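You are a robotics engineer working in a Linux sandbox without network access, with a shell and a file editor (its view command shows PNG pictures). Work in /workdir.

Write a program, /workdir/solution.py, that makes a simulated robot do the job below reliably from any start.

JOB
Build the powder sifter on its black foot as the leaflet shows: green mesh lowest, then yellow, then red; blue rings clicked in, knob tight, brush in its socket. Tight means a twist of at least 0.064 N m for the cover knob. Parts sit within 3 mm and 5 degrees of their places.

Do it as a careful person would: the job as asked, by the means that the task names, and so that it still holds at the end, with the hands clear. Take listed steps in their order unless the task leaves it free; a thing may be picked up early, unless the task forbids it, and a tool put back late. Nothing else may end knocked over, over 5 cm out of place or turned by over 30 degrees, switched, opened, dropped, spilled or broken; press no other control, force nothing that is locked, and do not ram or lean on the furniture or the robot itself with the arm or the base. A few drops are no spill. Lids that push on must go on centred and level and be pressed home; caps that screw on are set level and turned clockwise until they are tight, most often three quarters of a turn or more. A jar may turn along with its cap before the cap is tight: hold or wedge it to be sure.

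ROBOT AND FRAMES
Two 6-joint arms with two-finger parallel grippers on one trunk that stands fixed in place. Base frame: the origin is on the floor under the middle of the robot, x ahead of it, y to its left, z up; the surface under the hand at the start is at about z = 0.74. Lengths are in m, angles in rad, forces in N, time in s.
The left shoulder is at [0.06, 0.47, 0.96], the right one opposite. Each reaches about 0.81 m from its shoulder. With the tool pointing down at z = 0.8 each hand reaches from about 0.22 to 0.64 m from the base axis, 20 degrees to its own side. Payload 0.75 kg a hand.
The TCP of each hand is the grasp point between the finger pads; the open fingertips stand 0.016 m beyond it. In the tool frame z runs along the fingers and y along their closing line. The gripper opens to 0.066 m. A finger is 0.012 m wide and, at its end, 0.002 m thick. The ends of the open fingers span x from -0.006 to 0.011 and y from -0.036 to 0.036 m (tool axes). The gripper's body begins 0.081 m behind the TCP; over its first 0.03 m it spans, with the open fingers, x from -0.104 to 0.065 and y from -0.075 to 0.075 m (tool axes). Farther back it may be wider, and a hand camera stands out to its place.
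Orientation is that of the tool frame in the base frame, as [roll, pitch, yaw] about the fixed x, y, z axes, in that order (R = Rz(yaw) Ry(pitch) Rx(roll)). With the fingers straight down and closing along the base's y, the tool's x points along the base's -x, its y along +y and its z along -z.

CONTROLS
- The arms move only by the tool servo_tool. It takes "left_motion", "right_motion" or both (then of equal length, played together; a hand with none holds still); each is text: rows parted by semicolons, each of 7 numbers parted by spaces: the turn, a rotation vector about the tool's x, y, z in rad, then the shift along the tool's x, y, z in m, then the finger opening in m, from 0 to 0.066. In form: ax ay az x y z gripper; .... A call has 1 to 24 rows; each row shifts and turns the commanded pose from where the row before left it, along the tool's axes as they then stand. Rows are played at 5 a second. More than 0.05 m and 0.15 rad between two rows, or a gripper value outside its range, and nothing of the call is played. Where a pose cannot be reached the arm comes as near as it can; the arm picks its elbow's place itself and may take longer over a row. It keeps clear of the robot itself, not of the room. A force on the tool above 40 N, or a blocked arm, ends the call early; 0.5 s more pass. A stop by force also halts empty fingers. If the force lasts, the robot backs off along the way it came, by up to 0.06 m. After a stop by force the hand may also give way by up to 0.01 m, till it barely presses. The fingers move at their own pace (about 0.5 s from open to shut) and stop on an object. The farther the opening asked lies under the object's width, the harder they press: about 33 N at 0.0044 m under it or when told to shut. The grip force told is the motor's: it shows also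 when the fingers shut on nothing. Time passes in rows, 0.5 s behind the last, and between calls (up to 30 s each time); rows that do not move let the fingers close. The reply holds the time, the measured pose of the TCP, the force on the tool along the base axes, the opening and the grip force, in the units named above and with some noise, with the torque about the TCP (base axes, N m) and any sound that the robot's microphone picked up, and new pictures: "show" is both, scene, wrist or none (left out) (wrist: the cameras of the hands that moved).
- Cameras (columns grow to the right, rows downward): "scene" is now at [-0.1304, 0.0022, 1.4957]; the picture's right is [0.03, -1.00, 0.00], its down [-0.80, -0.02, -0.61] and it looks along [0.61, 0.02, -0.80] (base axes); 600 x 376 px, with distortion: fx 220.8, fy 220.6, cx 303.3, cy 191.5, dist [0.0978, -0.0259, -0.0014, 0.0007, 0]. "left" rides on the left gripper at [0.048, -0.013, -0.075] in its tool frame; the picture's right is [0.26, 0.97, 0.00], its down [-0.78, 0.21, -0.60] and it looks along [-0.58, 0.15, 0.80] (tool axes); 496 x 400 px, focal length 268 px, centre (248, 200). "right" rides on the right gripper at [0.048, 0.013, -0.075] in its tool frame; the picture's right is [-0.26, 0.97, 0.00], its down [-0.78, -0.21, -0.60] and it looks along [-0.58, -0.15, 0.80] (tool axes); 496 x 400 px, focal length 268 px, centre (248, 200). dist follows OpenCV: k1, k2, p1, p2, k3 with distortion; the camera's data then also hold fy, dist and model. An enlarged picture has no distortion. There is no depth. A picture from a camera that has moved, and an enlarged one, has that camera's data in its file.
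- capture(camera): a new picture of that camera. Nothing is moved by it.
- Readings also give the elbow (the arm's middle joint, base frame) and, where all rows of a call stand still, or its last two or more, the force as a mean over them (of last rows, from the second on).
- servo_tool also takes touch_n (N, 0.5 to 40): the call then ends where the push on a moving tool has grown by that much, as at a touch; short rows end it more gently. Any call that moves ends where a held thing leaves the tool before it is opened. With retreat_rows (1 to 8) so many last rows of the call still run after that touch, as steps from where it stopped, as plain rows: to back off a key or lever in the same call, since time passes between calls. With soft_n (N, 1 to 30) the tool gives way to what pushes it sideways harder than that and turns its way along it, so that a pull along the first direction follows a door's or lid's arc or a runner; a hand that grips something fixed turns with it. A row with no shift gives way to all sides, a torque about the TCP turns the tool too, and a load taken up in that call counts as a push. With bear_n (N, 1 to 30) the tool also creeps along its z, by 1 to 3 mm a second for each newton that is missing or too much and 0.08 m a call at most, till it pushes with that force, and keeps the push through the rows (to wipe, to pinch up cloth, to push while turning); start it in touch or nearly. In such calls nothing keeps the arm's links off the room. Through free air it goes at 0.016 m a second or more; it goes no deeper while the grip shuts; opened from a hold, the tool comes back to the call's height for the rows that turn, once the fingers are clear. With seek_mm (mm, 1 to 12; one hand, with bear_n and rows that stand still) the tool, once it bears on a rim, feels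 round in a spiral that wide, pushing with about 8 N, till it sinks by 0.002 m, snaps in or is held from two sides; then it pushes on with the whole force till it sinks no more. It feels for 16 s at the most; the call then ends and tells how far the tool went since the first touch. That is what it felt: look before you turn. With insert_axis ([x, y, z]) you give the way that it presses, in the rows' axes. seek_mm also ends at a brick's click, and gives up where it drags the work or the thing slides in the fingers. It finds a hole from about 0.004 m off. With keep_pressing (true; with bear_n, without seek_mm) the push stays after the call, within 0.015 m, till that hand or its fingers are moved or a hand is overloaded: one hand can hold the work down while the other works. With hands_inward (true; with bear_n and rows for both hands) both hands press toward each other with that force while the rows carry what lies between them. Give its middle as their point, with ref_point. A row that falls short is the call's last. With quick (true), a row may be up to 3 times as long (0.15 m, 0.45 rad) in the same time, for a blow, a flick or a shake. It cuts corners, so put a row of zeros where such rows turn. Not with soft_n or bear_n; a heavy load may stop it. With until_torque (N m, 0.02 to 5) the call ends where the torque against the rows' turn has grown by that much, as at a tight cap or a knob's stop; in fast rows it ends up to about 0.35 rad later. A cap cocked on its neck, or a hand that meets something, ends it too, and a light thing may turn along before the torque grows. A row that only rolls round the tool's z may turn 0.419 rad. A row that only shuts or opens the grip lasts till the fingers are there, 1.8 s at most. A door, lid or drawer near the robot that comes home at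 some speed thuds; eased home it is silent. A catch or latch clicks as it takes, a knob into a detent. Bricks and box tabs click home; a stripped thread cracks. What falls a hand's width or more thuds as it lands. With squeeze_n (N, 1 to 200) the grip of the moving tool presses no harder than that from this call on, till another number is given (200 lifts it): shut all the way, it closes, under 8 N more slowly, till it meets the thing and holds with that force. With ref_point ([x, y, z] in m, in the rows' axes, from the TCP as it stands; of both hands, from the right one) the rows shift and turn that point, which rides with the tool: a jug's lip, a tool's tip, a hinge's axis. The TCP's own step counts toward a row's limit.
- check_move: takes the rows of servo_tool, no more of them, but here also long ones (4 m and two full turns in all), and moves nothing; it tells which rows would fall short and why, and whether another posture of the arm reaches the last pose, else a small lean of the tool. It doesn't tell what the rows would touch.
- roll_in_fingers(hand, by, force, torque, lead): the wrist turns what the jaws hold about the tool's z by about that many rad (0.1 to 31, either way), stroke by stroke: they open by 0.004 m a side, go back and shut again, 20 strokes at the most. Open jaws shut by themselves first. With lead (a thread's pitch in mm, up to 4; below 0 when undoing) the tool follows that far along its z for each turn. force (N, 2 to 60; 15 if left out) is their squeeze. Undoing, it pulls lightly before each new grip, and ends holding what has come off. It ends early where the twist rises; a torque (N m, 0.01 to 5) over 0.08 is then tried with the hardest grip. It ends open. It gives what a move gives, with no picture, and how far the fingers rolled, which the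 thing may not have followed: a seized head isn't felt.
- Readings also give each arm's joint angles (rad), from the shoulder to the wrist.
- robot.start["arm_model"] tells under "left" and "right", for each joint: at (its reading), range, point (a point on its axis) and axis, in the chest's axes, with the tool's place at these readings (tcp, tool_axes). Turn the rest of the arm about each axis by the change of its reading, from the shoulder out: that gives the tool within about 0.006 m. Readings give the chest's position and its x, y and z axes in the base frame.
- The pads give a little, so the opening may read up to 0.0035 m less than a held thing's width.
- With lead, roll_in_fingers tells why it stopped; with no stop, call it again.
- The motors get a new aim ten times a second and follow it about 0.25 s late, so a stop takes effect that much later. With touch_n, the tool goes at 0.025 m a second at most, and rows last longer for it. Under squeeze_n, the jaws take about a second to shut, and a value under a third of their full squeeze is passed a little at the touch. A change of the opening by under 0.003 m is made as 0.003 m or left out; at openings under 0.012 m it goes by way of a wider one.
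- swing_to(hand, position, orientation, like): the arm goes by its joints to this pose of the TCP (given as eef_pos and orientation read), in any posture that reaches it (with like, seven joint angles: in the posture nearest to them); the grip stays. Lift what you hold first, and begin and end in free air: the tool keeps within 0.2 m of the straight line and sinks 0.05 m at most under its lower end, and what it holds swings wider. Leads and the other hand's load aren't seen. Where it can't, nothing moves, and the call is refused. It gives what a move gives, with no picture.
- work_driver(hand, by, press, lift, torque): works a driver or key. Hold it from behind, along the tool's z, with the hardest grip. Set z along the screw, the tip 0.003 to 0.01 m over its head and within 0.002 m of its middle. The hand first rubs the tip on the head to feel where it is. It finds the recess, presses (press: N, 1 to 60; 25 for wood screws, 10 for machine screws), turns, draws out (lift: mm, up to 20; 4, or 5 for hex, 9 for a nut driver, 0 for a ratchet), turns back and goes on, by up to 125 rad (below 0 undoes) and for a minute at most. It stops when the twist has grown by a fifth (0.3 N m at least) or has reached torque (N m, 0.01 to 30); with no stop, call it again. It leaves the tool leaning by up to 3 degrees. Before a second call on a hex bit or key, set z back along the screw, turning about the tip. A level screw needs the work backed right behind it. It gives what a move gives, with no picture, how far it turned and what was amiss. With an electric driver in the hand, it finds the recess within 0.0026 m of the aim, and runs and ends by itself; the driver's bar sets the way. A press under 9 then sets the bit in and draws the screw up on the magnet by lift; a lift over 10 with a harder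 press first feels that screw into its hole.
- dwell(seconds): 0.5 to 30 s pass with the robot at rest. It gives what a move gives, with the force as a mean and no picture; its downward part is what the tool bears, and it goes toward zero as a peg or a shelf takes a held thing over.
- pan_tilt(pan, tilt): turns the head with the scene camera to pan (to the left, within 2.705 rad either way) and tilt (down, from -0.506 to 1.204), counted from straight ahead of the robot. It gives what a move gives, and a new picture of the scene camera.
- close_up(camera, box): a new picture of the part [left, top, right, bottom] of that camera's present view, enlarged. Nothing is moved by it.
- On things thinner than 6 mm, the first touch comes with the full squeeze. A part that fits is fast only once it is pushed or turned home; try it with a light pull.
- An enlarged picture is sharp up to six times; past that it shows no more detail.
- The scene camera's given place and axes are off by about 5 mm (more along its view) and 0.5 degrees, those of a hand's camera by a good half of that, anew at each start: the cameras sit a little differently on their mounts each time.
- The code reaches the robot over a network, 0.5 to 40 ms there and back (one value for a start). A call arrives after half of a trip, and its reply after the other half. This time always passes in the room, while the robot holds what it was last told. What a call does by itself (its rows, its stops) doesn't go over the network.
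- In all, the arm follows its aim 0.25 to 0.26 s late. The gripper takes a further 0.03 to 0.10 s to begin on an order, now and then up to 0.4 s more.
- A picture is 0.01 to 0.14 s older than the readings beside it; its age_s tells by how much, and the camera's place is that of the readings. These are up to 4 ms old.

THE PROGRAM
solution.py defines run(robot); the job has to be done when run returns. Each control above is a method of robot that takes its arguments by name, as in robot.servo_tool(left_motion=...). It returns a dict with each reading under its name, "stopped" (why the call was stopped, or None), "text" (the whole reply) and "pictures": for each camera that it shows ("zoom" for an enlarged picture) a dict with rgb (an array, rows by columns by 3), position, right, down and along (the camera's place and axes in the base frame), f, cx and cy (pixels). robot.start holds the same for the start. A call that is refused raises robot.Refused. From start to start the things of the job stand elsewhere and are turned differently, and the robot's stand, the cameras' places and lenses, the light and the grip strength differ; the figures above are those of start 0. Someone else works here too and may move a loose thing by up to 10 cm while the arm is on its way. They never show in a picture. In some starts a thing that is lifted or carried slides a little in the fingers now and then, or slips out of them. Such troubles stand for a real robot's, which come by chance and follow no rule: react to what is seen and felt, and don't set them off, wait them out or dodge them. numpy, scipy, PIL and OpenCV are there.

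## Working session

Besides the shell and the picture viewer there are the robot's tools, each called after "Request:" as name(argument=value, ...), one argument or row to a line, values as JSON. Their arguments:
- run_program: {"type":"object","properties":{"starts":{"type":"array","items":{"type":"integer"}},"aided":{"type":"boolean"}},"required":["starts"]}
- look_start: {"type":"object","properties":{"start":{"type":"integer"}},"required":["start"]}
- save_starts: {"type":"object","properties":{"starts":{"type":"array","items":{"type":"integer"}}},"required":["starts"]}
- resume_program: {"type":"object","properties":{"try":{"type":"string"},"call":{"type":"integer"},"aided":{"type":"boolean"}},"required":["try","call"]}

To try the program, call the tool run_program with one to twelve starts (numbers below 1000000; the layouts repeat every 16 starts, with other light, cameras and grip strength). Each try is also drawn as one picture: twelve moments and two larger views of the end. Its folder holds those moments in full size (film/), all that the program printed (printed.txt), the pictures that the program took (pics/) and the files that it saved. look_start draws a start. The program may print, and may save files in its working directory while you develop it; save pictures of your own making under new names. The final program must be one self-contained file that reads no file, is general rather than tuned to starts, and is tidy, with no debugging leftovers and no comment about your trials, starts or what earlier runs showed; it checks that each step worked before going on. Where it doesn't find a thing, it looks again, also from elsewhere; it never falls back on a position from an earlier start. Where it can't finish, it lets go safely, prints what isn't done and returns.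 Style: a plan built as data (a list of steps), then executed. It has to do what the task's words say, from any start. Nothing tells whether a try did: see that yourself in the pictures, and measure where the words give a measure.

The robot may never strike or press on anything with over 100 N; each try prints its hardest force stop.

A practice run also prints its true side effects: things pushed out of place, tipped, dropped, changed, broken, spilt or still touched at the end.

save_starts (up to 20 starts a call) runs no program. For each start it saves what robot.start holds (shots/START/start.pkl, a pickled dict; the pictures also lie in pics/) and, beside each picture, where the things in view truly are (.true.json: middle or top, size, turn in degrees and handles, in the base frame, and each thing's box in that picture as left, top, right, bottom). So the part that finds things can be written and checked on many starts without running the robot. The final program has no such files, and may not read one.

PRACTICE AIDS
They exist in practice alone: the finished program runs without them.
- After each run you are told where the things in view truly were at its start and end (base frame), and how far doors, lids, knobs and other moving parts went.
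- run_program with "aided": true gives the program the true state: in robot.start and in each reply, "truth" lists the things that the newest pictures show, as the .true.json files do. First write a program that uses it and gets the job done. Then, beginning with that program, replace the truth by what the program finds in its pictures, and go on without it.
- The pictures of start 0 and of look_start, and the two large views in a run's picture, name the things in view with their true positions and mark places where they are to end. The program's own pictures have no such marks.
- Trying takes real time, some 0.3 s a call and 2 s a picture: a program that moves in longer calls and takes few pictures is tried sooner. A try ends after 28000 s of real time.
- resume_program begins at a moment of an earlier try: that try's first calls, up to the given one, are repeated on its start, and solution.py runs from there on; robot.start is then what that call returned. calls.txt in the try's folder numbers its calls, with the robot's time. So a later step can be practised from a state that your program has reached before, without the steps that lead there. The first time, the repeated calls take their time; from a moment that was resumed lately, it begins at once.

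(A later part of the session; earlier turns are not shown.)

```bash
cd /workdir/dev; wc -l src/*.py; cat src/a_head.py src/b_parts.py
```

```text
  123 src/a_head.py
  102 src/b_parts.py
  255 src/c_vision.py
  232 src/d_arm.py
  178 src/e_room.py
  328 src/g_work.py
   31 src/z_main.py
 1249 total
"""Builds the powder sifter on its foot, part by part, as the leaflet shows.

Every part is a solid of revolution, so its pose is found by fitting its rims
to the edges in a picture.  One hand carries a part while the camera of the
other watches it against the stack.  Lengths are in m and angles in rad, but
for the part drawings, which are in mm.
"""
import copy

import cv2
import numpy as np
from scipy.spatial import ConvexHull
from scipy.spatial.distance import cdist
from scipy.spatial.transform import Rotation

MM = 0.001
DEG = np.pi / 180
UP = np.array([0.0, 0.0, 1.0])
BOARD = 0.752           # height of the board that the parts lie on
TABLE = 0.740
WIDE = 0.066            # widest opening of the fingers
OTHER = {'left': 'right', 'right': 'left'}


class Setback(Exception):
    """A move or a check did not turn out as it should."""


# ---------------------------------------------------------------- geometry

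def norm(v):
    return float(np.linalg.norm(v))


def unit(v):
    v = np.asarray(v, float)
    return v / (np.linalg.norm(v, axis=-1, keepdims=True) + 1e-12)


def turn(rotvec):
    return Rotation.from_rotvec(np.asarray(rotvec, float)).as_matrix()


def rotvec(matrix):
    return Rotation.from_matrix(matrix).as_rotvec()


def swing_between(a, b):
    """The shortest turn that takes the direction a to b, as a rotation vector."""
    c = np.cross(a, b)
    return unit(c) * np.arctan2(norm(c), np.dot(a, b))


def heading(azimuth):
    return np.array([np.cos(azimuth), np.sin(azimuth), 0.0])


def azimuth_of(v):
    return float(np.arctan2(v[1], v[0]))


def wrap(angle):
    return (angle + np.pi) % (2 * np.pi) - np.pi


def about(axis, angle):
    c, s = np.cos(angle), np.sin(angle)
    i, j = (axis + 1) % 3, (axis + 2) % 3
    m = np.eye(3)
    m[i, i], m[i, j], m[j, i], m[j, j] = c, -s, s, c
    return m


def tool_axes(azimuth, lean):
    """Axes of a tool that closes level and leans from straight down towards the azimuth."""
    return about(2, azimuth) @ about(1, -lean) @ np.diag([-1.0, 1.0, -1.0])


class Pose:
    """A place p and axes R.  For a part, p is the middle of its underside and z its axis."""

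    def __init__(self, p, R=None):
        self.p = np.array(p, float)
        self.R = np.eye(3) if R is None else np.array(R, float)

    @classmethod
    def standing(cls, p, axis):
        return cls(p, turn(swing_between(UP, unit(axis))))

    @property
    def axis(self):
        return self.R[:, 2]

    @property
    def tilt(self):
        return float(np.arccos(np.clip(self.R[2, 2], -1, 1)))

    def __mul__(self, other):
        return Pose(self.out(other.p), self.R @ other.R)

    def inverse(self):
        return Pose(-self.p @ self.R, self.R.T)

    def out(self, points):
        return np.asarray(points) @ self.R.T + self.p

    def into(self, points):
        return (np.asarray(points) - self.p) @ self.R

    def shifted(self, by):
        return Pose(self.p + by, self.R)

    def raised(self, by):
        return self.shifted(self.axis * by)

    def turned(self, by, centre):
        m = turn(by)
        return Pose(centre + m @ (self.p - centre), m @ self.R)

    def towards(self, other, share):
        return Pose(self.p + share * (other.p - self.p),
                    self.R @ turn(share * rotvec(self.R.T @ other.R)))

# ------------------------------------------------------------------- parts

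class Shape:
    """The drawing of a round part, in mm above its underside.

    tubes (inner radius, outer radius, low, high) are its bulk, rims (radius, height) the circles
    that show as edges, and walls (radius, low, high) the cylinders whose sides show.  pinch tells
    how it is taken: the radius of the pinched wall (0 for a pin or hub), the height of the
    fingertips and the thickness between them.  spokes (radius, height) bound what else stands out.
    """

    def __init__(self, name, tubes, rims=(), walls=(), middle=None, pinch=(0, 0, 0), spokes=(), lines=()):
        self.name = name
        self.tubes = np.reshape(tubes, (-1, 4)) * MM
        self.rims = np.reshape(rims, (-1, 2)) * MM
        self.walls = np.reshape(walls, (-1, 3)) * MM
        self.lines = np.reshape(lines, (-1, 2, 3)) * MM
        self.bulk = np.vstack([self.tubes[:, [1, 3]], np.reshape(spokes, (-1, 2)) * MM])
        self.radius, self.height = self.tubes[:, [1, 3]].max(0, initial=0)
        self.middle = self.height if middle is None else middle * MM
        self.pinch_radius, self.pinch_height, self.thickness = np.array(pinch) * MM
        self.opening = self.thickness + 22 * MM
        self.hulls = []

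    def in_fingers(self, tool, opening):
        """This shape with the fingers of a tool at that pose in its frame, which hide some of it."""
        both = copy.copy(self)
        for side in (-1, 1):
            corners = np.vstack([finger_edges(opening, side, back) for back in (0, 40, 72)])
            both.hulls = both.hulls + [ConvexHull(tool.out(corners)).equations - [0, 0, 0, 0.8 * MM]]
        return both


FOOT = Shape('foot', [(0, 61.5, 0, 12), (51, 58, 12, 21)],
             [(58, 22.3), (52.7, 22.7), (50.8, 20.4), (62, 11.7), (61.3, 0), (58.1, 14.4)], [(62, 1, 11)])
SOCKET = Shape('socket', [(7.5, 12.6, 0, 26)],
               [(12.25, 26.5), (9.4, 26.6), (7.4, 24.4), (12.6, 0), (12.65, 26)], [(12.6, 1, 25)])
PAN = Shape('pan', [(48, 50, 2, 36), (0, 48, 0, 3)], [(50, 36), (47.95, 36), (50, 2)], [(50, 3, 35)],
            pinch=(49, 24, 2))
FRAME = Shape('frame', [(47.5, 50, 25, 37), (43, 50, 7, 25), (43, 46.5, 0, 7)],
              [(50, 37), (47.75, 37), (43, 25), (47, 25), (43, 0), (50, 7)], [(50, 8, 36)], pinch=(46.5, 19.5, 7))
MESH = Shape('mesh', [(38.2, 46.5, 0, 4), (0, 12, 0, 4), (0, 5.9, 4, 22)],
             [(46.5, 4), (38.2, 4), (12, 4), (4.3, 22), (5.9, 20.5), (46.5, 0.8)], [(5.9, 5, 20)],
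             middle=4, pinch=(0, 11.5, 11.8))
RING = Shape('ring', [(47.5, 51.5, 11.6, 19.3), (43, 51.5, 7.3, 11.6), (43, 46.5, 0, 7.3)],
             [(51.5, 19.3), (48, 19.3), (43, 11.55), (46.9, 11.6), (43, 0), (51.5, 7.3)], [(51.5, 8, 19)],
             pinch=(47.2, 9.5, 8.5))
SWEEPER = Shape('sweeper', [(6.6, 11, 0, 14)], [(11, 13.6), (7.6, 14), (6.6, 12.9), (10.9, -0.2)], [(11, 5, 13)],
                pinch=(0, 9, 22), spokes=[(37, 5)])
COVER = Shape('cover', [(0, 51, 6, 10), (0, 20, 10, 12), (43, 46.5, 0, 6), (0, 8, 10, 23), (0, 3, 23, 34)],
              [(51, 10), (51, 6), (8, 13), (8, 23), (2, 34)], [(8, 14, 22), (2.9, 24, 33)],
              middle=10, pinch=(0, 18, 16))
KNOB = Shape('knob', [(0, 12.4, 0, 14), (0, 10, 14, 18)], [(10.05, 18), (12.6, 13.9), (12.65, 0)], [(12.6, 1, 13)],
             pinch=(0, 8, 25))
BRUSH = Shape('brush', [(0, 6.5, 1, 70), (0, 7.5, 70, 88), (0, 8, 88, 119)],
              [(7.5, 70.3), (7.5, 88), (8.5, 119), (5, 0)], [(6.6, 26, 68), (7.6, 72, 86)],
              middle=70, pinch=(0, 50, 13), spokes=[(14, 25), (12, 119)])

NOTHING = Shape('nothing', [])
HERE = Pose(np.zeros(3))
TIP = np.array([3.7, 0, 16]) * MM       # between the fingertips, in the tool's frame
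HEEL = np.array([8.5, 0, 16]) * MM      # their lowest edge when the tool leans


def finger_edges(opening, side, back):
    """Points on the four long edges of a finger, that many mm behind its tip, in the tool's frame."""
    across = np.array([(-1.1, -0.1), (8.5, -0.1), (8.6, 2.05), (-1.1, 2.0)])
    slopes = np.array([(-0.357, 0.097), (0.207, 0.097), (0.207, 0.422), (-0.357, 0.3)])
    x, y = (across + back * slopes).T
    return np.column_stack([x, side * (y + opening / MM / 2), np.full(4, 16.0 - back)]) * MM


def fingertips(opening):
    """The edges by which the fingertips show to their own camera."""
    lines = []
    for side in (-1, 1):
        tip, near, far = (finger_edges(opening, side, back) for back in (0, 20, 30))
        lines += [(tip[0], far[0]), (tip[0], tip[1]), (tip[2], near[2])]
    return Shape('fingertips', [], middle=16, lines=np.array(lines) / MM)


def hand_points(opening):
    """Points that span the hand with its cameras, in the tool's frame."""
    points = [finger_edges(opening, side, back) for side in (-1, 1) for back in (0, 10, 22, 36, 52, 70)]
    for box in ([(-35, 35), (-75, 75), (-111, -81)], [(35, 65), (-28, 28), (-105, -68)],
                [(-104, -50), (-25, 25), (-150, -84)], [(-40, 40), (-40, 40), (-220, -130)]):
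        ticks = [np.linspace(low, high, int((high - low) / 30) + 2) for low, high in box]
        points.append(np.stack(np.meshgrid(*ticks), -1).reshape(-1, 3) * MM)
    return np.vstack(points)


def grasp_of(shape, azimuth, lean, side):
    """The tool's pose in the frame of a part.  A wall is pinched on that side of the tool's heading."""
    R = tool_axes(azimuth, lean)
    ahead = 2 * MM * np.tan(lean)
    aside = 0.0
    if shape.pinch_radius:
        ahead = 0.35 * (shape.height - shape.pinch_height + 3 * MM) * np.tan(lean + 12 * DEG)
        aside = side * np.sqrt(shape.pinch_radius ** 2 - ahead ** 2)
    return Pose(ahead * heading(azimuth) + aside * R[:, 1] + shape.pinch_height * UP - R @ TIP, R)
```

```bash
cd /workdir/dev; cat src/c_vision.py
```

```text
# ------------------------------------------------------------------ vision

class View:
    """A picture with its camera, whose x runs right, y down and z along the line of sight."""

    def __init__(self, picture):
        self.rgb = picture['rgb']
        self.size = np.array(self.rgb.shape[1::-1])
        axes = np.column_stack([picture[k] for k in ('right', 'down', 'along')])
        self.pose = Pose(picture['position'], Rotation.from_matrix(axes).as_matrix())
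        self.f = np.array([picture['f'], picture.get('fy', picture['f'])])
        self.centre = np.array([picture['cx'], picture['cy']]) - 0.5
        self.dist = np.array(picture.get('dist', np.zeros(5)), float)
        self.blinds = []
        self._tones = None

    @property
    def tones(self):
        """The picture in square-root brightness, which evens out the grain."""
        if self._tones is None:
            self._tones = cv2.GaussianBlur(np.sqrt(self.rgb.astype(np.float32) / 255), (0, 0), 0.7)
        return self._tones

    def project(self, points):
        local = self.pose.into(points)
        xy = local[..., :2] / np.maximum(local[..., 2:], 1e-3)
        if self.dist.any():
            k1, k2, p1, p2, k3 = self.dist
            x, y = xy[..., 0], xy[..., 1]
            r2 = np.minimum(x * x + y * y, 2.6)
            gain = 1 + r2 * (k1 + r2 * (k2 + r2 * k3))
            xy = np.stack([x * gain + 2 * p1 * x * y + p2 * (r2 + 2 * x * x),
                           y * gain + p1 * (r2 + 2 * y * y) + 2 * p2 * x * y], -1)
        return xy * self.f + self.centre

    def on_level(self, pixel, z):
        """The point at height z that shows at the pixel; for pictures with no distortion."""
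        ray = self.pose.R @ np.append((np.asarray(pixel) - self.centre) / self.f, 1.0)
        return self.pose.p + ray * (z - self.pose.p[2]) / ray[2]

    def scale(self, point):
        """Pixels for each metre at the point."""
        return self.f[0] / max(self.pose.into(point)[2], 0.03)

    def holds(self, pixels, margin=2):
        return np.all((pixels >= margin) & (pixels <= self.size - 1 - margin), axis=-1)


def sample(image, pixels):
    """Values of the image at any array of fractional pixels."""
    flat = pixels.reshape(-1, 2).astype(np.float32)
    padded = np.concatenate([flat, np.zeros((-len(flat) % 1024, 2), np.float32)]).reshape(-1, 1024, 2)
    values = cv2.remap(image, padded, None, cv2.INTER_LINEAR, borderMode=cv2.BORDER_REPLICATE)
    return values.reshape((-1,) + image.shape[2:])[:len(flat)].reshape(pixels.shape[:-1] + image.shape[2:])


def hidden_by(shape, pose, points, eye):
    """Which of the points the shape hides from the eye."""
    start, eye = pose.into(points), pose.into(eye)
    ray = unit(eye - start)
    rise = np.where(abs(ray[:, 2]) < 1e-6, 1e-6, ray[:, 2])
    a = (ray[:, :2] ** 2).sum(1) + 1e-12
    b = (ray[:, :2] * start[:, :2]).sum(1)
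    c = (start[:, :2] ** 2).sum(1)
    hidden = np.zeros(len(points), bool)
    for inner, outer, low, high in shape.tubes + np.array([0.25, -0.25, 0.15, -0.15]) * MM:
        ends = np.sort([(low - start[:, 2]) / rise, (high - start[:, 2]) / rise], axis=0)
        first, last = np.maximum(ends[0], 0.6 * MM), ends[1]
        nearest, at_first, at_last = (a * t * t + 2 * b * t + c
                                      for t in (np.clip(-b / a, first, np.maximum(first, last)), first, last))
        hidden |= (last > first) & (nearest < outer ** 2) & (np.maximum(at_first, at_last) > inner ** 2)
    for faces in shape.hulls:
        at_start, at_eye = start @ faces[:, :3].T + faces[:, 3], faces[:, :3] @ eye + faces[:, 3]
        crossing = at_start / (at_start - at_eye + 1e-12)
        hidden |= (np.where(at_start > at_eye, crossing, 0).max(1, initial=0)
                   < np.where(at_start > at_eye, 1, crossing).min(1, initial=1))
    return hidden


def outline(shape, pose, view, hiders=(), anywhere=False):
    """Points on the edges that the view shows of the shape: places, directions, edge numbers."""
    spacing = max(5.0 / view.scale(pose.p), 0.35 * MM)
    points, ways, numbers = [], [], []
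    for number, (r, z) in enumerate(shape.rims):
        angle = np.linspace(0, 2 * np.pi, int(np.clip(2 * np.pi * r / spacing, 16, 130)), endpoint=False)
        cos, sin = np.cos(angle), np.sin(angle)
        points.append(np.column_stack([r * cos, r * sin, z + 0 * cos]))
        ways.append(np.column_stack([-sin, cos, 0 * cos]))
        numbers.append(np.full(len(angle), number))
    eye = pose.into(view.pose.p)
    for number, (r, low, high) in enumerate(shape.walls, len(shape.rims)):
        if norm(eye[:2]) > 1.1 * r:
            z = np.linspace(low, high, int(np.clip((high - low) / spacing, 2, 24)) + 2)[1:-1]
            for side in (-1, 1):
                points.append(r * heading(azimuth_of(eye) + side * np.arccos(r / norm(eye[:2]))) + z[:, None] * UP)
                ways.append(np.tile(UP, (len(z), 1)))
                numbers.append(np.full(len(z), number))
    for start, end in shape.lines:
        points.append(np.linspace(start, end, int(np.clip(norm(end - start) / spacing, 4, 30)) + 2)[1:-1])
        ways.append(np.tile(unit(end - start), (len(points[-1]), 1)))
        numbers.append(np.full(len(points[-1]), -1))
    points, ways, numbers = pose.out(np.vstack(points)), np.vstack(ways) @ pose.R.T, np.concatenate(numbers)
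    pixels = view.project(points)
    seen = (view.holds(pixels, 3) | anywhere) & (view.pose.into(points)[:, 2] > 0.015)
    for body, place in [(shape, pose), *hiders, *(() if anywhere else view.blinds)]:
        seen &= ~hidden_by(body, place, points, view.pose.p)
    return points[seen], ways[seen], numbers[seen]


class EdgeSearch:
    """The edges found across a shape's outline, and how a change of pose would shift that outline.

    A change is five numbers: a shift, and turns about the base's x and y through the shape's middle.
    """
    KEPT = 6

    def __init__(self, shape, pose, views, hiders, spread):
        self.middle = pose.raised(shape.middle).p
        self.reach = 4.0
        scans = [self.scan(shape, pose, view, hiders, spread) for view in views]
        self.slopes, self.found, self.strength = (np.vstack(rows) for rows in zip(*scans))

    def scan(self, shape, pose, view, hiders, spread):
        points, ways, numbers = outline(shape, pose, view, hiders)
        if len(points) < 15:
            raise Setback('the %s is out of sight' % shape.name)
        pixels = view.project(points)
        along = unit(view.project(points + 1e-5 * ways) - pixels)
        across = np.column_stack([along[:, 1], -along[:, 0]])
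        self.numbers, self.pixels, self.across = numbers, pixels, across  #DBG
        pull = np.column_stack([((view.project(points + 1e-5 * e) - pixels) * across).sum(1) / 1e-5 for e in np.eye(3)])
        slopes = np.hstack([pull, np.cross(points - self.middle, pull)[:, :2]])
        reach = np.ceil(np.clip(2.2 * np.percentile(np.linalg.norm(slopes * spread, axis=1), 75), 4, 70))
        self.reach = max(self.reach, reach)
        steps = np.arange(-reach - 1, reach + 1.1, 0.5)
        lines = pixels[:, None] + steps[:, None] * across[:, None]
        strips = np.stack([sample(view.tones, lines + t * along[:, None]) for t in (-2.4, -0.8, 0.8, 2.4)])
        rises = strips[:, :, 2:] - strips[:, :, :-2]
        mean = rises.mean(0)
        power = np.linalg.norm(mean, axis=-1)
        clutter = np.linalg.norm(rises - mean, axis=-1).mean(0)
        peak = (power[:, 1:-1] > power[:, :-2]) & (power[:, 1:-1] >= power[:, 2:]) & view.holds(lines[:, 2:-2])
        floor = max(2.0 * np.percentile(power, 40), 0.003)
        clean = np.maximum(power - 0.7 * clutter - 0.4 * floor, 0)[:, 1:-1]
        strength = np.where(peak, clean / (clean + 1.5 * floor), 0)
        best = np.argsort(-strength, axis=1)[:, :self.KEPT]
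        before, at, after = (np.take_along_axis(power, best + k, 1) for k in range(3))
        between = np.clip((before - after) / np.minimum(before - 2 * at + after, -1e-9), -1, 1)
        return slopes, steps[best + 2] + 0.25 * between, np.take_along_axis(strength, best, 1)

    def agreement(self, changes, blur):
        """For each change and point, the support by the best edge and the pixels that are missing to it."""
        gaps = self.found - (changes @ self.slopes.T)[..., None]
        support = self.strength * np.exp(-0.5 * (gaps / blur) ** 2)
        best = support.argmax(-1)[..., None]
        return np.take_along_axis(support, best, -1)[..., 0], np.take_along_axis(gaps, best, -1)[..., 0]

    def screen(self, changes, blur):
        """The summed support of very many changes, by table."""
        steps = np.arange(-self.reach - 2, self.reach + 2)
        table = (self.strength[..., None] * np.exp(-0.5 * ((self.found[..., None] - steps) / blur) ** 2)).max(1)
        every = slice(None, None, max(1, len(table) // 220))
        index = np.clip(np.rint(changes @ self.slopes[every].T - steps[0]), 0, len(steps) - 1).astype(int)
        return table[every][np.arange(index.shape[1]), index].sum(1)

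    def settle(self, changes, blurs, wanted, spread):
        """Draws each change to the edges near it, and weakly to the wanted change."""
        for blur in blurs:
            weights, gaps = self.agreement(changes, blur)
            weights = weights / (2.0 * blur) ** 2
            normal = (weights[:, None, :] * self.slopes.T) @ self.slopes + np.diag(spread ** -2.0)
            pulls = (weights * gaps) @ self.slopes + (wanted - changes) / spread ** 2
            changes = changes + np.linalg.solve(normal, pulls[..., None])[..., 0]
        return changes, normal


def likely_places(shape, guess, view, reach, count, hiders=()):
    """Poses shifted across the line of sight, by up to reach, at which the outline best meets edges."""
    points, ways, _ = outline(shape, guess, view, hiders, anywhere=True)
    middle = guess.raised(shape.middle).p
    shrink = min(1.0, 1 / (view.scale(middle) * max(0.6 * MM, shape.radius / 45)))
    small = cv2.GaussianBlur(cv2.resize(view.tones, None, fx=shrink, fy=shrink, interpolation=cv2.INTER_AREA), (0, 0), 0.7)
    gx, gy = cv2.Sobel(small, cv2.CV_32F, 1, 0, ksize=1), cv2.Sobel(small, cv2.CV_32F, 0, 1, ksize=1)
    xx, xy, yy = (gx * gx).sum(-1), (gx * gy).sum(-1), (gy * gy).sum(-1)
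    norming = xx + yy + 9 * max(np.median(xx + yy), 1e-5)
    span = int(np.ceil(reach * view.scale(middle) * shrink))
    pixels = (view.project(points) + 0.5) * shrink - 0.5
    along = unit(view.project(points + 1e-5 * ways) - view.project(points))
    pad = span + 1
    first, second = (np.pad(cv2.GaussianBlur(field / norming, (0, 0), 0.8), 2 * pad) for field in (yy - xx, -2 * xy))
    votes = np.zeros((2 * span + 1,) * 2, np.float32)
    for (u, v), (a, b) in zip(np.rint(pixels).astype(int), along):
        if -pad < u < small.shape[1] + pad - 1 and -pad < v < small.shape[0] + pad - 1:
            window = np.s_[v + 2 * pad - span:v + 2 * pad + span + 1, u + 2 * pad - span:u + 2 * pad + span + 1]
            votes += (a * a - b * b) * first[window] + 2 * a * b * second[window]
    tops = np.argwhere(votes == cv2.dilate(votes, np.ones((9, 9), np.uint8)))
    tops = tops[np.argsort(-votes[tuple(tops.T)])[:count]]
    sight = unit(middle - view.pose.p)
    places = []
    for v, u in (tops - span) / shrink:
        shift = view.pose.R @ np.array([u, v, 0]) / view.scale(middle)
        places.append(guess.shifted(shift - sight * (shift @ sight)))
    return places


class Fit:
    """A fitted pose with the share of its outline that edges bear out and its likely error."""

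    def __init__(self, pose, score, count, error):
        self.pose, self.score, self.count, self.error = pose, score, count, error


def fit(shape, guess, views, shift, tilt, hiders=()):
    """Finds the shape in the views near the guess, which may be off by about that shift and tilt."""
    spread = np.concatenate([np.broadcast_to(shift, 3), [tilt, tilt]]).astype(float)
    random = np.random.default_rng(0)
    first = guess.raised(shape.middle).p
    pose, tolerance = guess, spread
    for round_number in range(4):
        search = EdgeSearch(shape, pose, views, hiders, tolerance)
        wanted = np.concatenate([first - search.middle, swing_between(pose.axis, guess.axis)[:2]])
        changes, coarse = np.zeros((1, 5)), 1.0
        if round_number < 2:
            coarse = max(search.reach / 14, 1.2)
            changes = random.normal(size=(9000, 5)) * tolerance * random.uniform(0.4, 1.15, (9000, 1))
            changes = changes[np.argsort(-search.screen(changes, coarse))[:48]]
            changes[-1] = 0
        changes, normals = search.settle(changes, np.geomspace(coarse * 1.2, 0.6, 10), wanted, spread)
        support = search.agreement(changes, 0.8)[0]
        best = np.argmax(support.sum(1) - 0.6 * (((changes - wanted) / spread) ** 2).sum(1))
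        pose = pose.turned(np.append(changes[best, 3:], 0), search.middle).shifted(changes[best, :3])
        tolerance = np.minimum(spread, np.array([2 * MM] * 3 + [2 * DEG] * 2)) * (1.0 if round_number == 0 else 0.15)
    error = np.sqrt(np.diag(np.linalg.inv(normals[best])))
    result = Fit(pose, float(support[best].mean()), support.shape[1], error)
    result.search = search  #DBG
    record_fit(shape, guess, views[-1], shift, tilt, hiders, result)  #DBG
    return result


def find(shape, guess, view, reach, tilt, hiders=()):
    """As fit, for a guess that may be far off."""
    middle = guess.raised(shape.middle).p
    sight = abs(unit(middle - view.pose.p))
    near = min(0.25 * shape.radius, 4 * MM)
    fits = []
    for place in likely_places(shape, guess, view, reach, 3):
        try:
            fits.append(fit(shape, place, [view], near + sight * min(0.4 * reach, 5 * MM), tilt, hiders))
        except Setback:
            continue
    if not fits:
        raise Setback('the %s is out of sight' % shape.name)
    return max(fits, key=lambda found: found.score * np.sqrt(found.count))
```

```bash
cd /workdir/dev; cat src/d_arm.py
```

```text
# -------------------------------------------------------------------- arms

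class Kinematics:
    """An arm with a waist, a shoulder, an elbow and a wrist of three crossing axes."""
    FLANGE = np.array([[0.0, 0, 1], [0, 1, 0], [-1, 0, 0]])

    def __init__(self, model, chest):
        at, points = np.array(model['at']), np.array(model['point']) + chest
        self.shoulder, elbow, wrist = points[[1, 3, 5]]
        self.upper, self.fore = norm(elbow - self.shoulder), norm(wrist - elbow)
        self.tool = norm(np.array(model['tcp']) + chest - wrist)
        self.sense = np.sign(model['axis'][0][2])
        forward = heading(self.sense * at[0])
        self.crank = np.arctan2((elbow - self.shoulder) @ forward, (elbow - self.shoulder)[2]) - at[1]
        self.limits = np.delete(np.array(model['range']), 2, axis=0)

    def forward(self, q):
        waist = about(2, self.sense * q[0])
        fore = waist @ about(1, q[1] + q[2] - np.pi / 2)
        R = fore @ about(0, self.sense * q[3]) @ about(1, q[4]) @ about(0, self.sense * q[5]) @ self.FLANGE
        elbow = self.shoulder + self.upper * (waist @ about(1, q[1] + self.crank))[:, 2]
        return Pose(elbow + self.fore * fore[:, 0] + self.tool * R[:, 2], R)

    def stretch(self, pose):
        """How much farther the wrist could be from the shoulder."""
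        return self.upper + self.fore - norm(pose.p - self.tool * pose.axis - self.shoulder)

    def joints(self, pose, near=None):
        """Joint angles for the pose, with the forearm rolled least or most like near; None if there are none."""
        line = pose.p - self.tool * pose.axis - self.shoulder
        length = norm(line)
        if not 0.1 < length < self.upper + self.fore:
            return None
        drop = np.arctan2(norm(line[:2]), line[2])
        upper = drop - np.arccos((self.upper ** 2 + length ** 2 - self.fore ** 2) / (2 * self.upper * length))
        fore = drop + np.arccos((self.fore ** 2 + length ** 2 - self.upper ** 2) / (2 * self.fore * length))
        m = (about(2, azimuth_of(line)) @ about(1, fore - np.pi / 2)).T @ pose.R @ self.FLANGE.T
        roll, pitch, spin = np.arctan2(m[1, 0], -m[2, 0]), np.arccos(np.clip(m[0, 0], -1, 1)), np.arctan2(m[0, 1], m[0, 2])
        if abs(wrap(roll - (0 if near is None else self.sense * near[3]))) > np.pi / 2:
            roll, pitch, spin = wrap(roll + np.pi), -pitch, wrap(spin + np.pi)
        q = np.array([self.sense * azimuth_of(line), upper - self.crank, fore - upper + self.crank,
                      self.sense * roll, pitch, self.sense * spin])
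        return q if np.all((q > self.limits[:, 0] + 0.03) & (q < self.limits[:, 1] - 0.03)) else None


class Arm:
    """One arm.  It keeps track of its aim, the commanded pose, which the soft joints trail."""
    SLACK = np.array([0.014, 0.045, 0.024, 0.03, 0.03, 0.03])   # joint travel that outruns friction and play
    STIFFNESS = np.array([100, 400, 330, 30, 55, 30])           # N m for each rad that a joint trails

    def __init__(self, rig, side):
        self.rig, self.side = rig, side
        self.model = Kinematics(rig.reading['arm_model'][side], np.array(rig.reading['chest position']))
        self.aim = None
        self.opening = WIDE
        self.mount = self.pose.inverse() * View(rig.reading['pictures'][side]).pose     # of its camera

    def read(self, name):
        return np.array(self.rig.reading['%s_%s' % (self.side, name)])

    @property
    def pose(self):
        return Pose(self.read('eef_pos'), Rotation.from_euler('xyz', self.read('orientation')).as_matrix())

    @property
    def joints(self):
        return np.delete(self.read('joint angles'), 2)

    @property
    def width(self):
        return float(self.read('width'))

    def solve(self, pose):
        """Joint angles for the pose in the arm's present posture."""
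        q = self.model.joints(pose, self.joints)
        if q is None:
            raise Setback('the %s arm does not reach' % self.side)
        return q

    def against_sag(self, pose):
        """The aim at which the arm comes to rest at about this pose."""
        q = self.model.joints(pose)
        if q is None:
            raise Setback('out of reach')
        return self.model.forward(q - self.sag(q))

    def sag(self, q):
        upper, fore = np.sin(q[1] + self.model.crank), np.sin(q[1] + q[2])
        pose = self.model.forward(q)
        tool = pose.axis @ heading(self.model.sense * q[0])
        return np.array([0, 0.0075 * upper + 0.005 * fore + 0.002 * tool, 0.012 * fore + 0.004 * tool, 0, 0.008 * tool, 0])

    def swing(self, aim, near=None):
        """Goes by the joints to the aim, through free air."""
        q = self.model.joints(aim, near)
        if q is None:
            raise Setback('out of reach')
        stopped = self.rig.call('swing_to', hand=self.side, position=aim.p.tolist(),
                                orientation=Rotation.from_matrix(aim.R).as_euler('xyz').tolist(),
                                like=np.insert(q, 2, 0).tolist())
        self.aim = self.pose if stopped else aim
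        record_arm(self, 'swing')  #DBG
        if stopped:
            raise Setback('the %s arm was stopped on its way' % self.side)

    def rows(self, aims, opening=None):
        """The rows that take the aim through these aims."""
        self.opening = self.opening if opening is None else opening
        steps = [start.inverse() * end for start, end in zip([self.aim] + aims, aims)]
        self.aim = aims[-1]
        return '; '.join(' '.join('%.6f' % v for v in (*rotvec(step.R), *step.p, self.opening)) for step in steps)

    def follow(self, aims, opening=None, **options):
        """Plays one row for each aim; tells whether it ended early."""
        return any(self.rig.move({self: aims[first:first + 24]}, opening, **options) for first in range(0, len(aims), 24))

    def pressing(self, aim, force):
        """The aim at which fingertips that just touch at the given one press straight down with the force."""
        q = self.solve(aim)
        levers = np.array([self.model.forward(q + 1e-4 * e).out(TIP)[2] - aim.out(TIP)[2] for e in np.eye(6)]) / 1e-4
        return self.model.forward(q - force * levers / self.STIFFNESS)

    def line(self, start, end, step=0.04):
        count = max(norm(end.p - start.p) / step, norm(rotvec(start.R.T @ end.R)) / 0.13, 1)
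        return [start.towards(end, share) for share in np.linspace(0, 1, int(np.ceil(count - 1e-6)) + 1)[1:]]

    def glide(self, *aims, step=0.04, opening=None, **options):
        """Goes in straight lines through the aims."""
        path = []
        for start, end in zip((self.aim,) + aims, aims):
            path += self.line(start, end, step)
        if self.follow(path, opening, **options):
            raise Setback('the %s arm was stopped on its way' % self.side)

    def come_down_to(self, aim, up=UP, opening=None):
        """Ends at the aim with every joint having last turned as it does in a descent.

        Friction and play then always lie on the same side, so that small changes of the aim
        are followed exactly, and so is a further descent.
        """
        now, q = self.solve(self.aim), self.solve(aim)
        rise = self.solve(aim.shifted(0.01 * up)) - q
        back = q + np.where(abs(rise) > 0.002, np.sign(rise), [1, -1, 1, 1, 1, 1]) * self.SLACK
        back[1] = q[1] - self.SLACK[1]
        while (self.model.forward(back).p - aim.p) @ up < 0.02 and back[1] > q[1] - 0.12:
            back[1] -= 0.005
        lifted = self.model.forward(np.where(np.arange(6) == 1, max(back[1], now[1] - 0.03), now))
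        high = self.model.forward(back)
        path = self.line(self.aim, lifted, 0.03) + self.line(lifted, high, 0.02) + [high]
        path += [self.model.forward(back + share * (q - back)) for share in (0.15, 0.36, 0.55, 0.7, 0.82, 0.91, 0.97, 1)]
        if self.follow(path, opening):
            raise Setback('the %s arm was stopped on its way' % self.side)

    def grip(self, opening, rows=3, **options):
        return self.follow([self.aim] * rows, opening, **options)


class Rig:
    """The robot: its newest readings, its arms and its cameras."""

    def __init__(self, robot):
        self.robot = robot
        self.reading = dict(robot.start)
        self.arms = {side: Arm(self, side) for side in OTHER}
        self.cameras = dict(robot.start['pictures'])

    def call(self, control, **arguments):
        """Uses a control and returns why it was stopped, if it was."""
        try:
            reply = getattr(self.robot, control)(**arguments)
        except self.robot.Refused as refusal:
            raise Setback('%s was refused: %s' % (control, refusal))
        self.reading.update(reply)
        self.cameras.update(reply['pictures'])
        return reply['stopped']

    def move(self, paths, opening=None, **options):
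        """Plays the aims of one or both arms together; returns why that ended early, if it did."""
        before = {arm: (arm.aim, arm.opening) for arm in paths}
        try:
            stopped = self.call('servo_tool', **options,
                                **{arm.side + '_motion': arm.rows(aims, opening) for arm, aims in paths.items()})
        except Setback:
            for arm in paths:
                arm.aim, arm.opening = before[arm]
            raise
        for arm in paths:
            record_arm(arm, 'servo')  #DBG
            if stopped:
                arm.aim = arm.pose
        return stopped

    def placed(self, camera, view, anchor):
        """Gives a hand camera's view its measured mount, the anchor's correction and the fingers as blinds."""
        arm = self.arms.get(camera)
        if arm:
            tool = anchor * arm.pose
            view.pose = tool * arm.mount
            view.blinds = [(NOTHING.in_fingers(HERE, arm.width), tool)]
        return view

    def look(self, camera, points=None, anchor=HERE):
        """A new picture, enlarged to just hold the points if there are any."""
        whole = self.placed(camera, View(self.cameras[camera]), anchor)
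        zoom = 1.0
        if points is not None:
            pixels = np.clip(whole.project(np.asarray(points)), 0, whole.size)
            zoom = min(1 / max((np.ptp(pixels, axis=0) / whole.size).max(), 1e-3), 6.0)
        if zoom < 1.15:
            self.call('capture', camera=camera)
        else:
            half = whole.size / zoom / 2
            middle = np.clip((pixels.min(0) + pixels.max(0)) / 2, half, whole.size - half)
            self.call('close_up', camera=camera, box=np.concatenate([middle - half, middle + half]).round(1).tolist())
        view = self.placed(camera, View(self.cameras[camera if zoom < 1.15 else 'zoom']), anchor)
        record_view(self, camera, view)  #DBG
        return view

    def measure_mount(self, arm):
        """Corrects the place of a hand's camera by where it sees its own fingertips."""
        view = self.look(arm.side, around(arm.pose, 0.045, -0.012, 0.022))
        view.blinds = []
        found = fit(fingertips(arm.width), arm.pose, [view], 2.5 * MM, 0.2 * DEG)
        log('mount', arm.side, arm.pose.into(found.pose.p) * 1e3, found.score)  #DBG
        if found.score > 0.45:
            arm.mount = found.pose.inverse() * view.pose


def around(pose, radius, low=0.0, high=0.0):
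    """Points that enclose a cylinder about the pose's axis."""
    return pose.out([radius * heading(a) + z * UP for a in np.arange(12) * np.pi / 6 for z in (low, high)])
```

```bash
cd /workdir/dev; cat src/e_room.py src/z_main.py
```

```text
# -------------------------------------------------------------------- room

class Thing:
    """A part in the room."""

    def __init__(self, shape, pose, colour=None):
        self.shape, self.pose, self.colour = shape, pose, colour

    @property
    def middle(self):
        return self.pose.raised(self.shape.middle).p

    def cylinders(self):
        """Upright cylinders (x, y, radius, top) that hold it."""
        radius, top = self.shape.bulk.T
        ends = self.pose.out(top[:, None] * UP)
        rows = np.column_stack([ends[:, :2], radius, ends[:, 2] + radius * np.sin(self.pose.tilt)])
        if self.pose.tilt > 30 * DEG:
            rows = np.vstack([rows, [*self.pose.p[:2], radius.max(), self.pose.p[2] + radius.max()]])
        return rows


class Space:
    """The free space over the board between some things, with the leaflet behind."""

    def __init__(self, things, foot):
        self.cylinders = np.vstack([thing.cylinders() for thing in things])
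        self.back = foot.pose.p[0] + 0.16

    def gaps(self, points):
        """How far each point is from the nearest thing."""
        x, y, radius, top = self.cylinders.T
        beside = np.hypot(points[:, :1] - x, points[:, 1:2] - y) - radius
        above = points[:, 2:] - top
        gaps = np.where((beside > 0) & (above > 0), np.hypot(beside, above), np.maximum(beside, above))
        return np.minimum(gaps.min(1), self.back - points[:, 0])

    def clearance(self, pose, body, resting=None):
        """The least room left round a hand's body, allowing for errors that grow with the way from its tip.

        The fingers may come as low as they need next to a resting part that they are to take.
        """
        points = pose.out(body)
        heights = points[:, 2] - BOARD
        if resting is not None:
            local = resting.into(points)
            near = np.hypot(local[:, 0], local[:, 1]) < 0.07
            heights = np.where(near, np.minimum(local[:, 2], points[:, 2] - TABLE) + 0.012, heights)
        return float((np.minimum(self.gaps(points), heights) - 0.05 * np.linalg.norm(body - TIP, axis=1)).min())


def distance_between(first, second):
    return float(cdist(first, second).min())


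def strain(arm, pose, near=None):
    """How ill the pose suits the arm's joints: 0 if well, endless if not at all."""
    q = arm.model.joints(pose, near)
    if q is None:
        return np.inf
    margins = np.array([(arm.model.stretch(pose) - 0.012) / 0.025, (abs(q[4]) - 0.17) / 0.3,
                        (2.8 - abs(q[5])) / 0.4, (2.85 - q[2]) / 0.3])
    return np.inf if margins.min() < 0 else float(3 * (np.maximum(1 - margins, 0) ** 2).sum())


def crowding(clearance, least=0.002, ample=0.02):
    return np.inf if clearance < least else 4 * max((ample - clearance) / (ample - least), 0) ** 2


def viewing_pose(arm, target, azimuth, lean, distance):
    """The tool's pose that shows the target at that distance, midway in front of the fingertips."""
    R = tool_axes(azimuth, lean)
    sight = unit([-np.tan(OFF_AXIS), -arm.mount.p[1] / 0.1, 1])
    return Pose(target - R @ (arm.mount.p + distance * sight), R)


def waiting_pose(hover):
    """Where a hand waits with its part, beside the stack and out of the other's sight line."""
    pose = hover.shifted(-0.12 * unit(hover.R[:, 2] * [1, 1, 0] + hover.R[:, 0] * [-0.3, -0.3, 0]))
    return pose.shifted(UP * max(0.01, 0.87 - pose.p[2]))


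# ---------------------------------------------------------------- planning

AZIMUTHS = np.arange(-100, 101, 10) * DEG       # of the tool's lean, from the line out of the shoulder
LEANS = np.array([0, 12, 22, 30, 36, 41, 46]) * DEG
OFF_AXIS = 18 * DEG                             # of a hand camera's sight line, from the tool's axis
HOVER = 0.035                                   # over first touch, till the part has been seen there


def headings(arm, point):
    return azimuth_of(point - arm.model.shoulder) + AZIMUTHS


def best_pick(arm, thing, lean, side, space):
    """The cost and the grasp of the best way to take the thing."""
    body = hand_points(thing.shape.opening)
    options = [(np.inf, None)]
    for azimuth in headings(arm, thing.middle):
        grasp = grasp_of(thing.shape, azimuth, lean, side)
        tool = thing.pose * grasp
        cost = strain(arm, tool)
        if cost < np.inf:
            cost = max(cost, strain(arm, tool.shifted(0.045 * UP), arm.model.joints(tool)))
        if cost < np.inf:
            options.append((cost + crowding(space.clearance(tool, body, thing.pose)), grasp))
    return min(options, key=lambda option: option[0])


def best_put(arm, shape, seat, rise, lean, side, space):
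    """The cost and the grasp, turned about the part's axis, of the best way to lower it by rise on its seat."""
    body = hand_points(shape.opening)
    options = [(np.inf, None)]
    for azimuth, swerve in zip(headings(arm, seat.p), AZIMUTHS):
        grasp = grasp_of(shape, azimuth, lean, side)
        tool = seat * grasp
        cost = max(strain(arm, tool), strain(arm, tool.shifted(rise * UP)))
        if cost < np.inf:
            options.append((cost + 0.5 * abs(swerve) + crowding(space.clearance(tool, body, seat), 0.006), grasp))
    return min(options, key=lambda option: option[0])


def best_view(arm, thing, tool, space):
    """The pose from which a hand looks at a thing before it takes it with the tool at that pose."""
    body = hand_points(WIDE)
    distance = 0.15 + thing.shape.radius + thing.shape.height / 3
    options = []
    for azimuth in headings(arm, thing.middle):
        for lean in np.arange(0, 55, 8) * DEG:
            pose = viewing_pose(arm, thing.middle, azimuth, lean, distance)
            cost = strain(arm, pose)
            if cost < np.inf:
                cost += 3 * norm(rotvec(tool.R.T @ pose.R)) + 4 * max(lean - 25 * DEG, 0)
                options.append((cost + crowding(space.clearance(pose, body), 0.01, 0.03), pose))
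    cost, pose = min(options, key=lambda option: option[0], default=(np.inf, None))
    if cost == np.inf:
        raise Setback('there is no place to look at the %s from' % thing.shape.name)
    return pose


def best_post(eye, target, space, others):
    """The best pose from which a hand can watch the target, given the points that the other hand will take up."""
    body = hand_points(WIDE)
    options = []
    for azimuth, swerve in zip(headings(eye, target), AZIMUTHS):
        for lean, distance in ((37 * DEG, 0.25), (37 * DEG, 0.29), (27 * DEG, 0.27)):
            post = viewing_pose(eye, target, azimuth, lean, distance)
            if eye.model.joints(post) is None or eye.model.stretch(post) < 0.01:
                continue
            line = np.linspace(post.out(eye.mount.p), target, 12)[:8]
            cost = (crowding(space.clearance(post, body), 0.015, 0.04) + crowding(space.gaps(line).min(), 0.0, 0.03)
                    + crowding(distance_between(post.out(body), others), 0.06, 0.1)
                    + crowding(distance_between(line, others), 0.02, 0.06))
            options.append((cost + 0.7 * abs(swerve) + 20 * distance - 3 * lean, post))
    cost, post = min(options, key=lambda option: option[0], default=(np.inf, None))
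    if cost == np.inf:
        raise Setback('there is no place to watch from')
    return post


def best_press(arm, point, inward, space, others):
    """The best pose in which shut fingertips press on a point of a rim, heading about inward."""
    body = hand_points(0.0)
    options = []
    for swerve in np.arange(-50, 51, 10) * DEG:
        for lean in np.arange(30, 61, 6) * DEG:
            R = tool_axes(inward + swerve, lean)
            pose = Pose(point - R @ HEEL, R)
            cost = max(strain(arm, pose), strain(arm, pose.shifted(0.03 * UP)))
            if cost < np.inf:
                cost += crowding(space.clearance(pose, body), 0.005) + 1.5 * abs(swerve) + lean
                options.append((cost + crowding(distance_between(pose.out(body), others), 0.025, 0.08), pose))
    cost, pose = min(options, key=lambda option: option[0], default=(np.inf, None))
    if cost == np.inf:
        raise Setback('there is no way to press with both hands')
    return pose


# -------------------------------------------------------------------- plan

class Step:
    """One part to add, with lengths in mm.

    seat is the height of its underside over that of its base, depth the way from first touch down
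    to the seat, and play how far off the middle it may be lowered.
    """

    def __init__(self, shape, base, seat, depth, play, finish='set_down', colour=None, least_lean=0, landmark=None):
        self.shape, self.base, self.finish, self.colour = shape, base, finish, colour
        self.seat, self.depth, self.play = seat * MM, depth * MM, play * MM
        self.least_lean, self.landmark = least_lean * DEG, landmark or base
        self.slant = (1.3 if shape.radius > 0.03 else 2.5) * DEG
        self.name = ' '.join(filter(None, (colour, shape.name)))


def sieve(colour, base, seat):
    return [Step(FRAME, base, seat, 7, 0.9),
            Step(MESH, FRAME, 25, 12, 0.7, colour=colour),
            Step(RING, FRAME, 29.7, 7.3, 0.8, 'click_in'),
            Step(SWEEPER, MESH, 4, 18, 0.9, landmark=RING)]


PLAN = [Step(PAN, FOOT, 14.4, 8.3, 1.0),
        *sieve('green', PAN, 29), *sieve('yellow', RING, 12.3), *sieve('red', RING, 12.3),
        Step(COVER, RING, 13.3, 6, 0.9),
        Step(KNOB, COVER, 23, 11, 0.7, 'screw_on', least_lean=35),
        Step(BRUSH, SOCKET, 0, 27, 1.0, least_lean=29, landmark=FOOT)]
```

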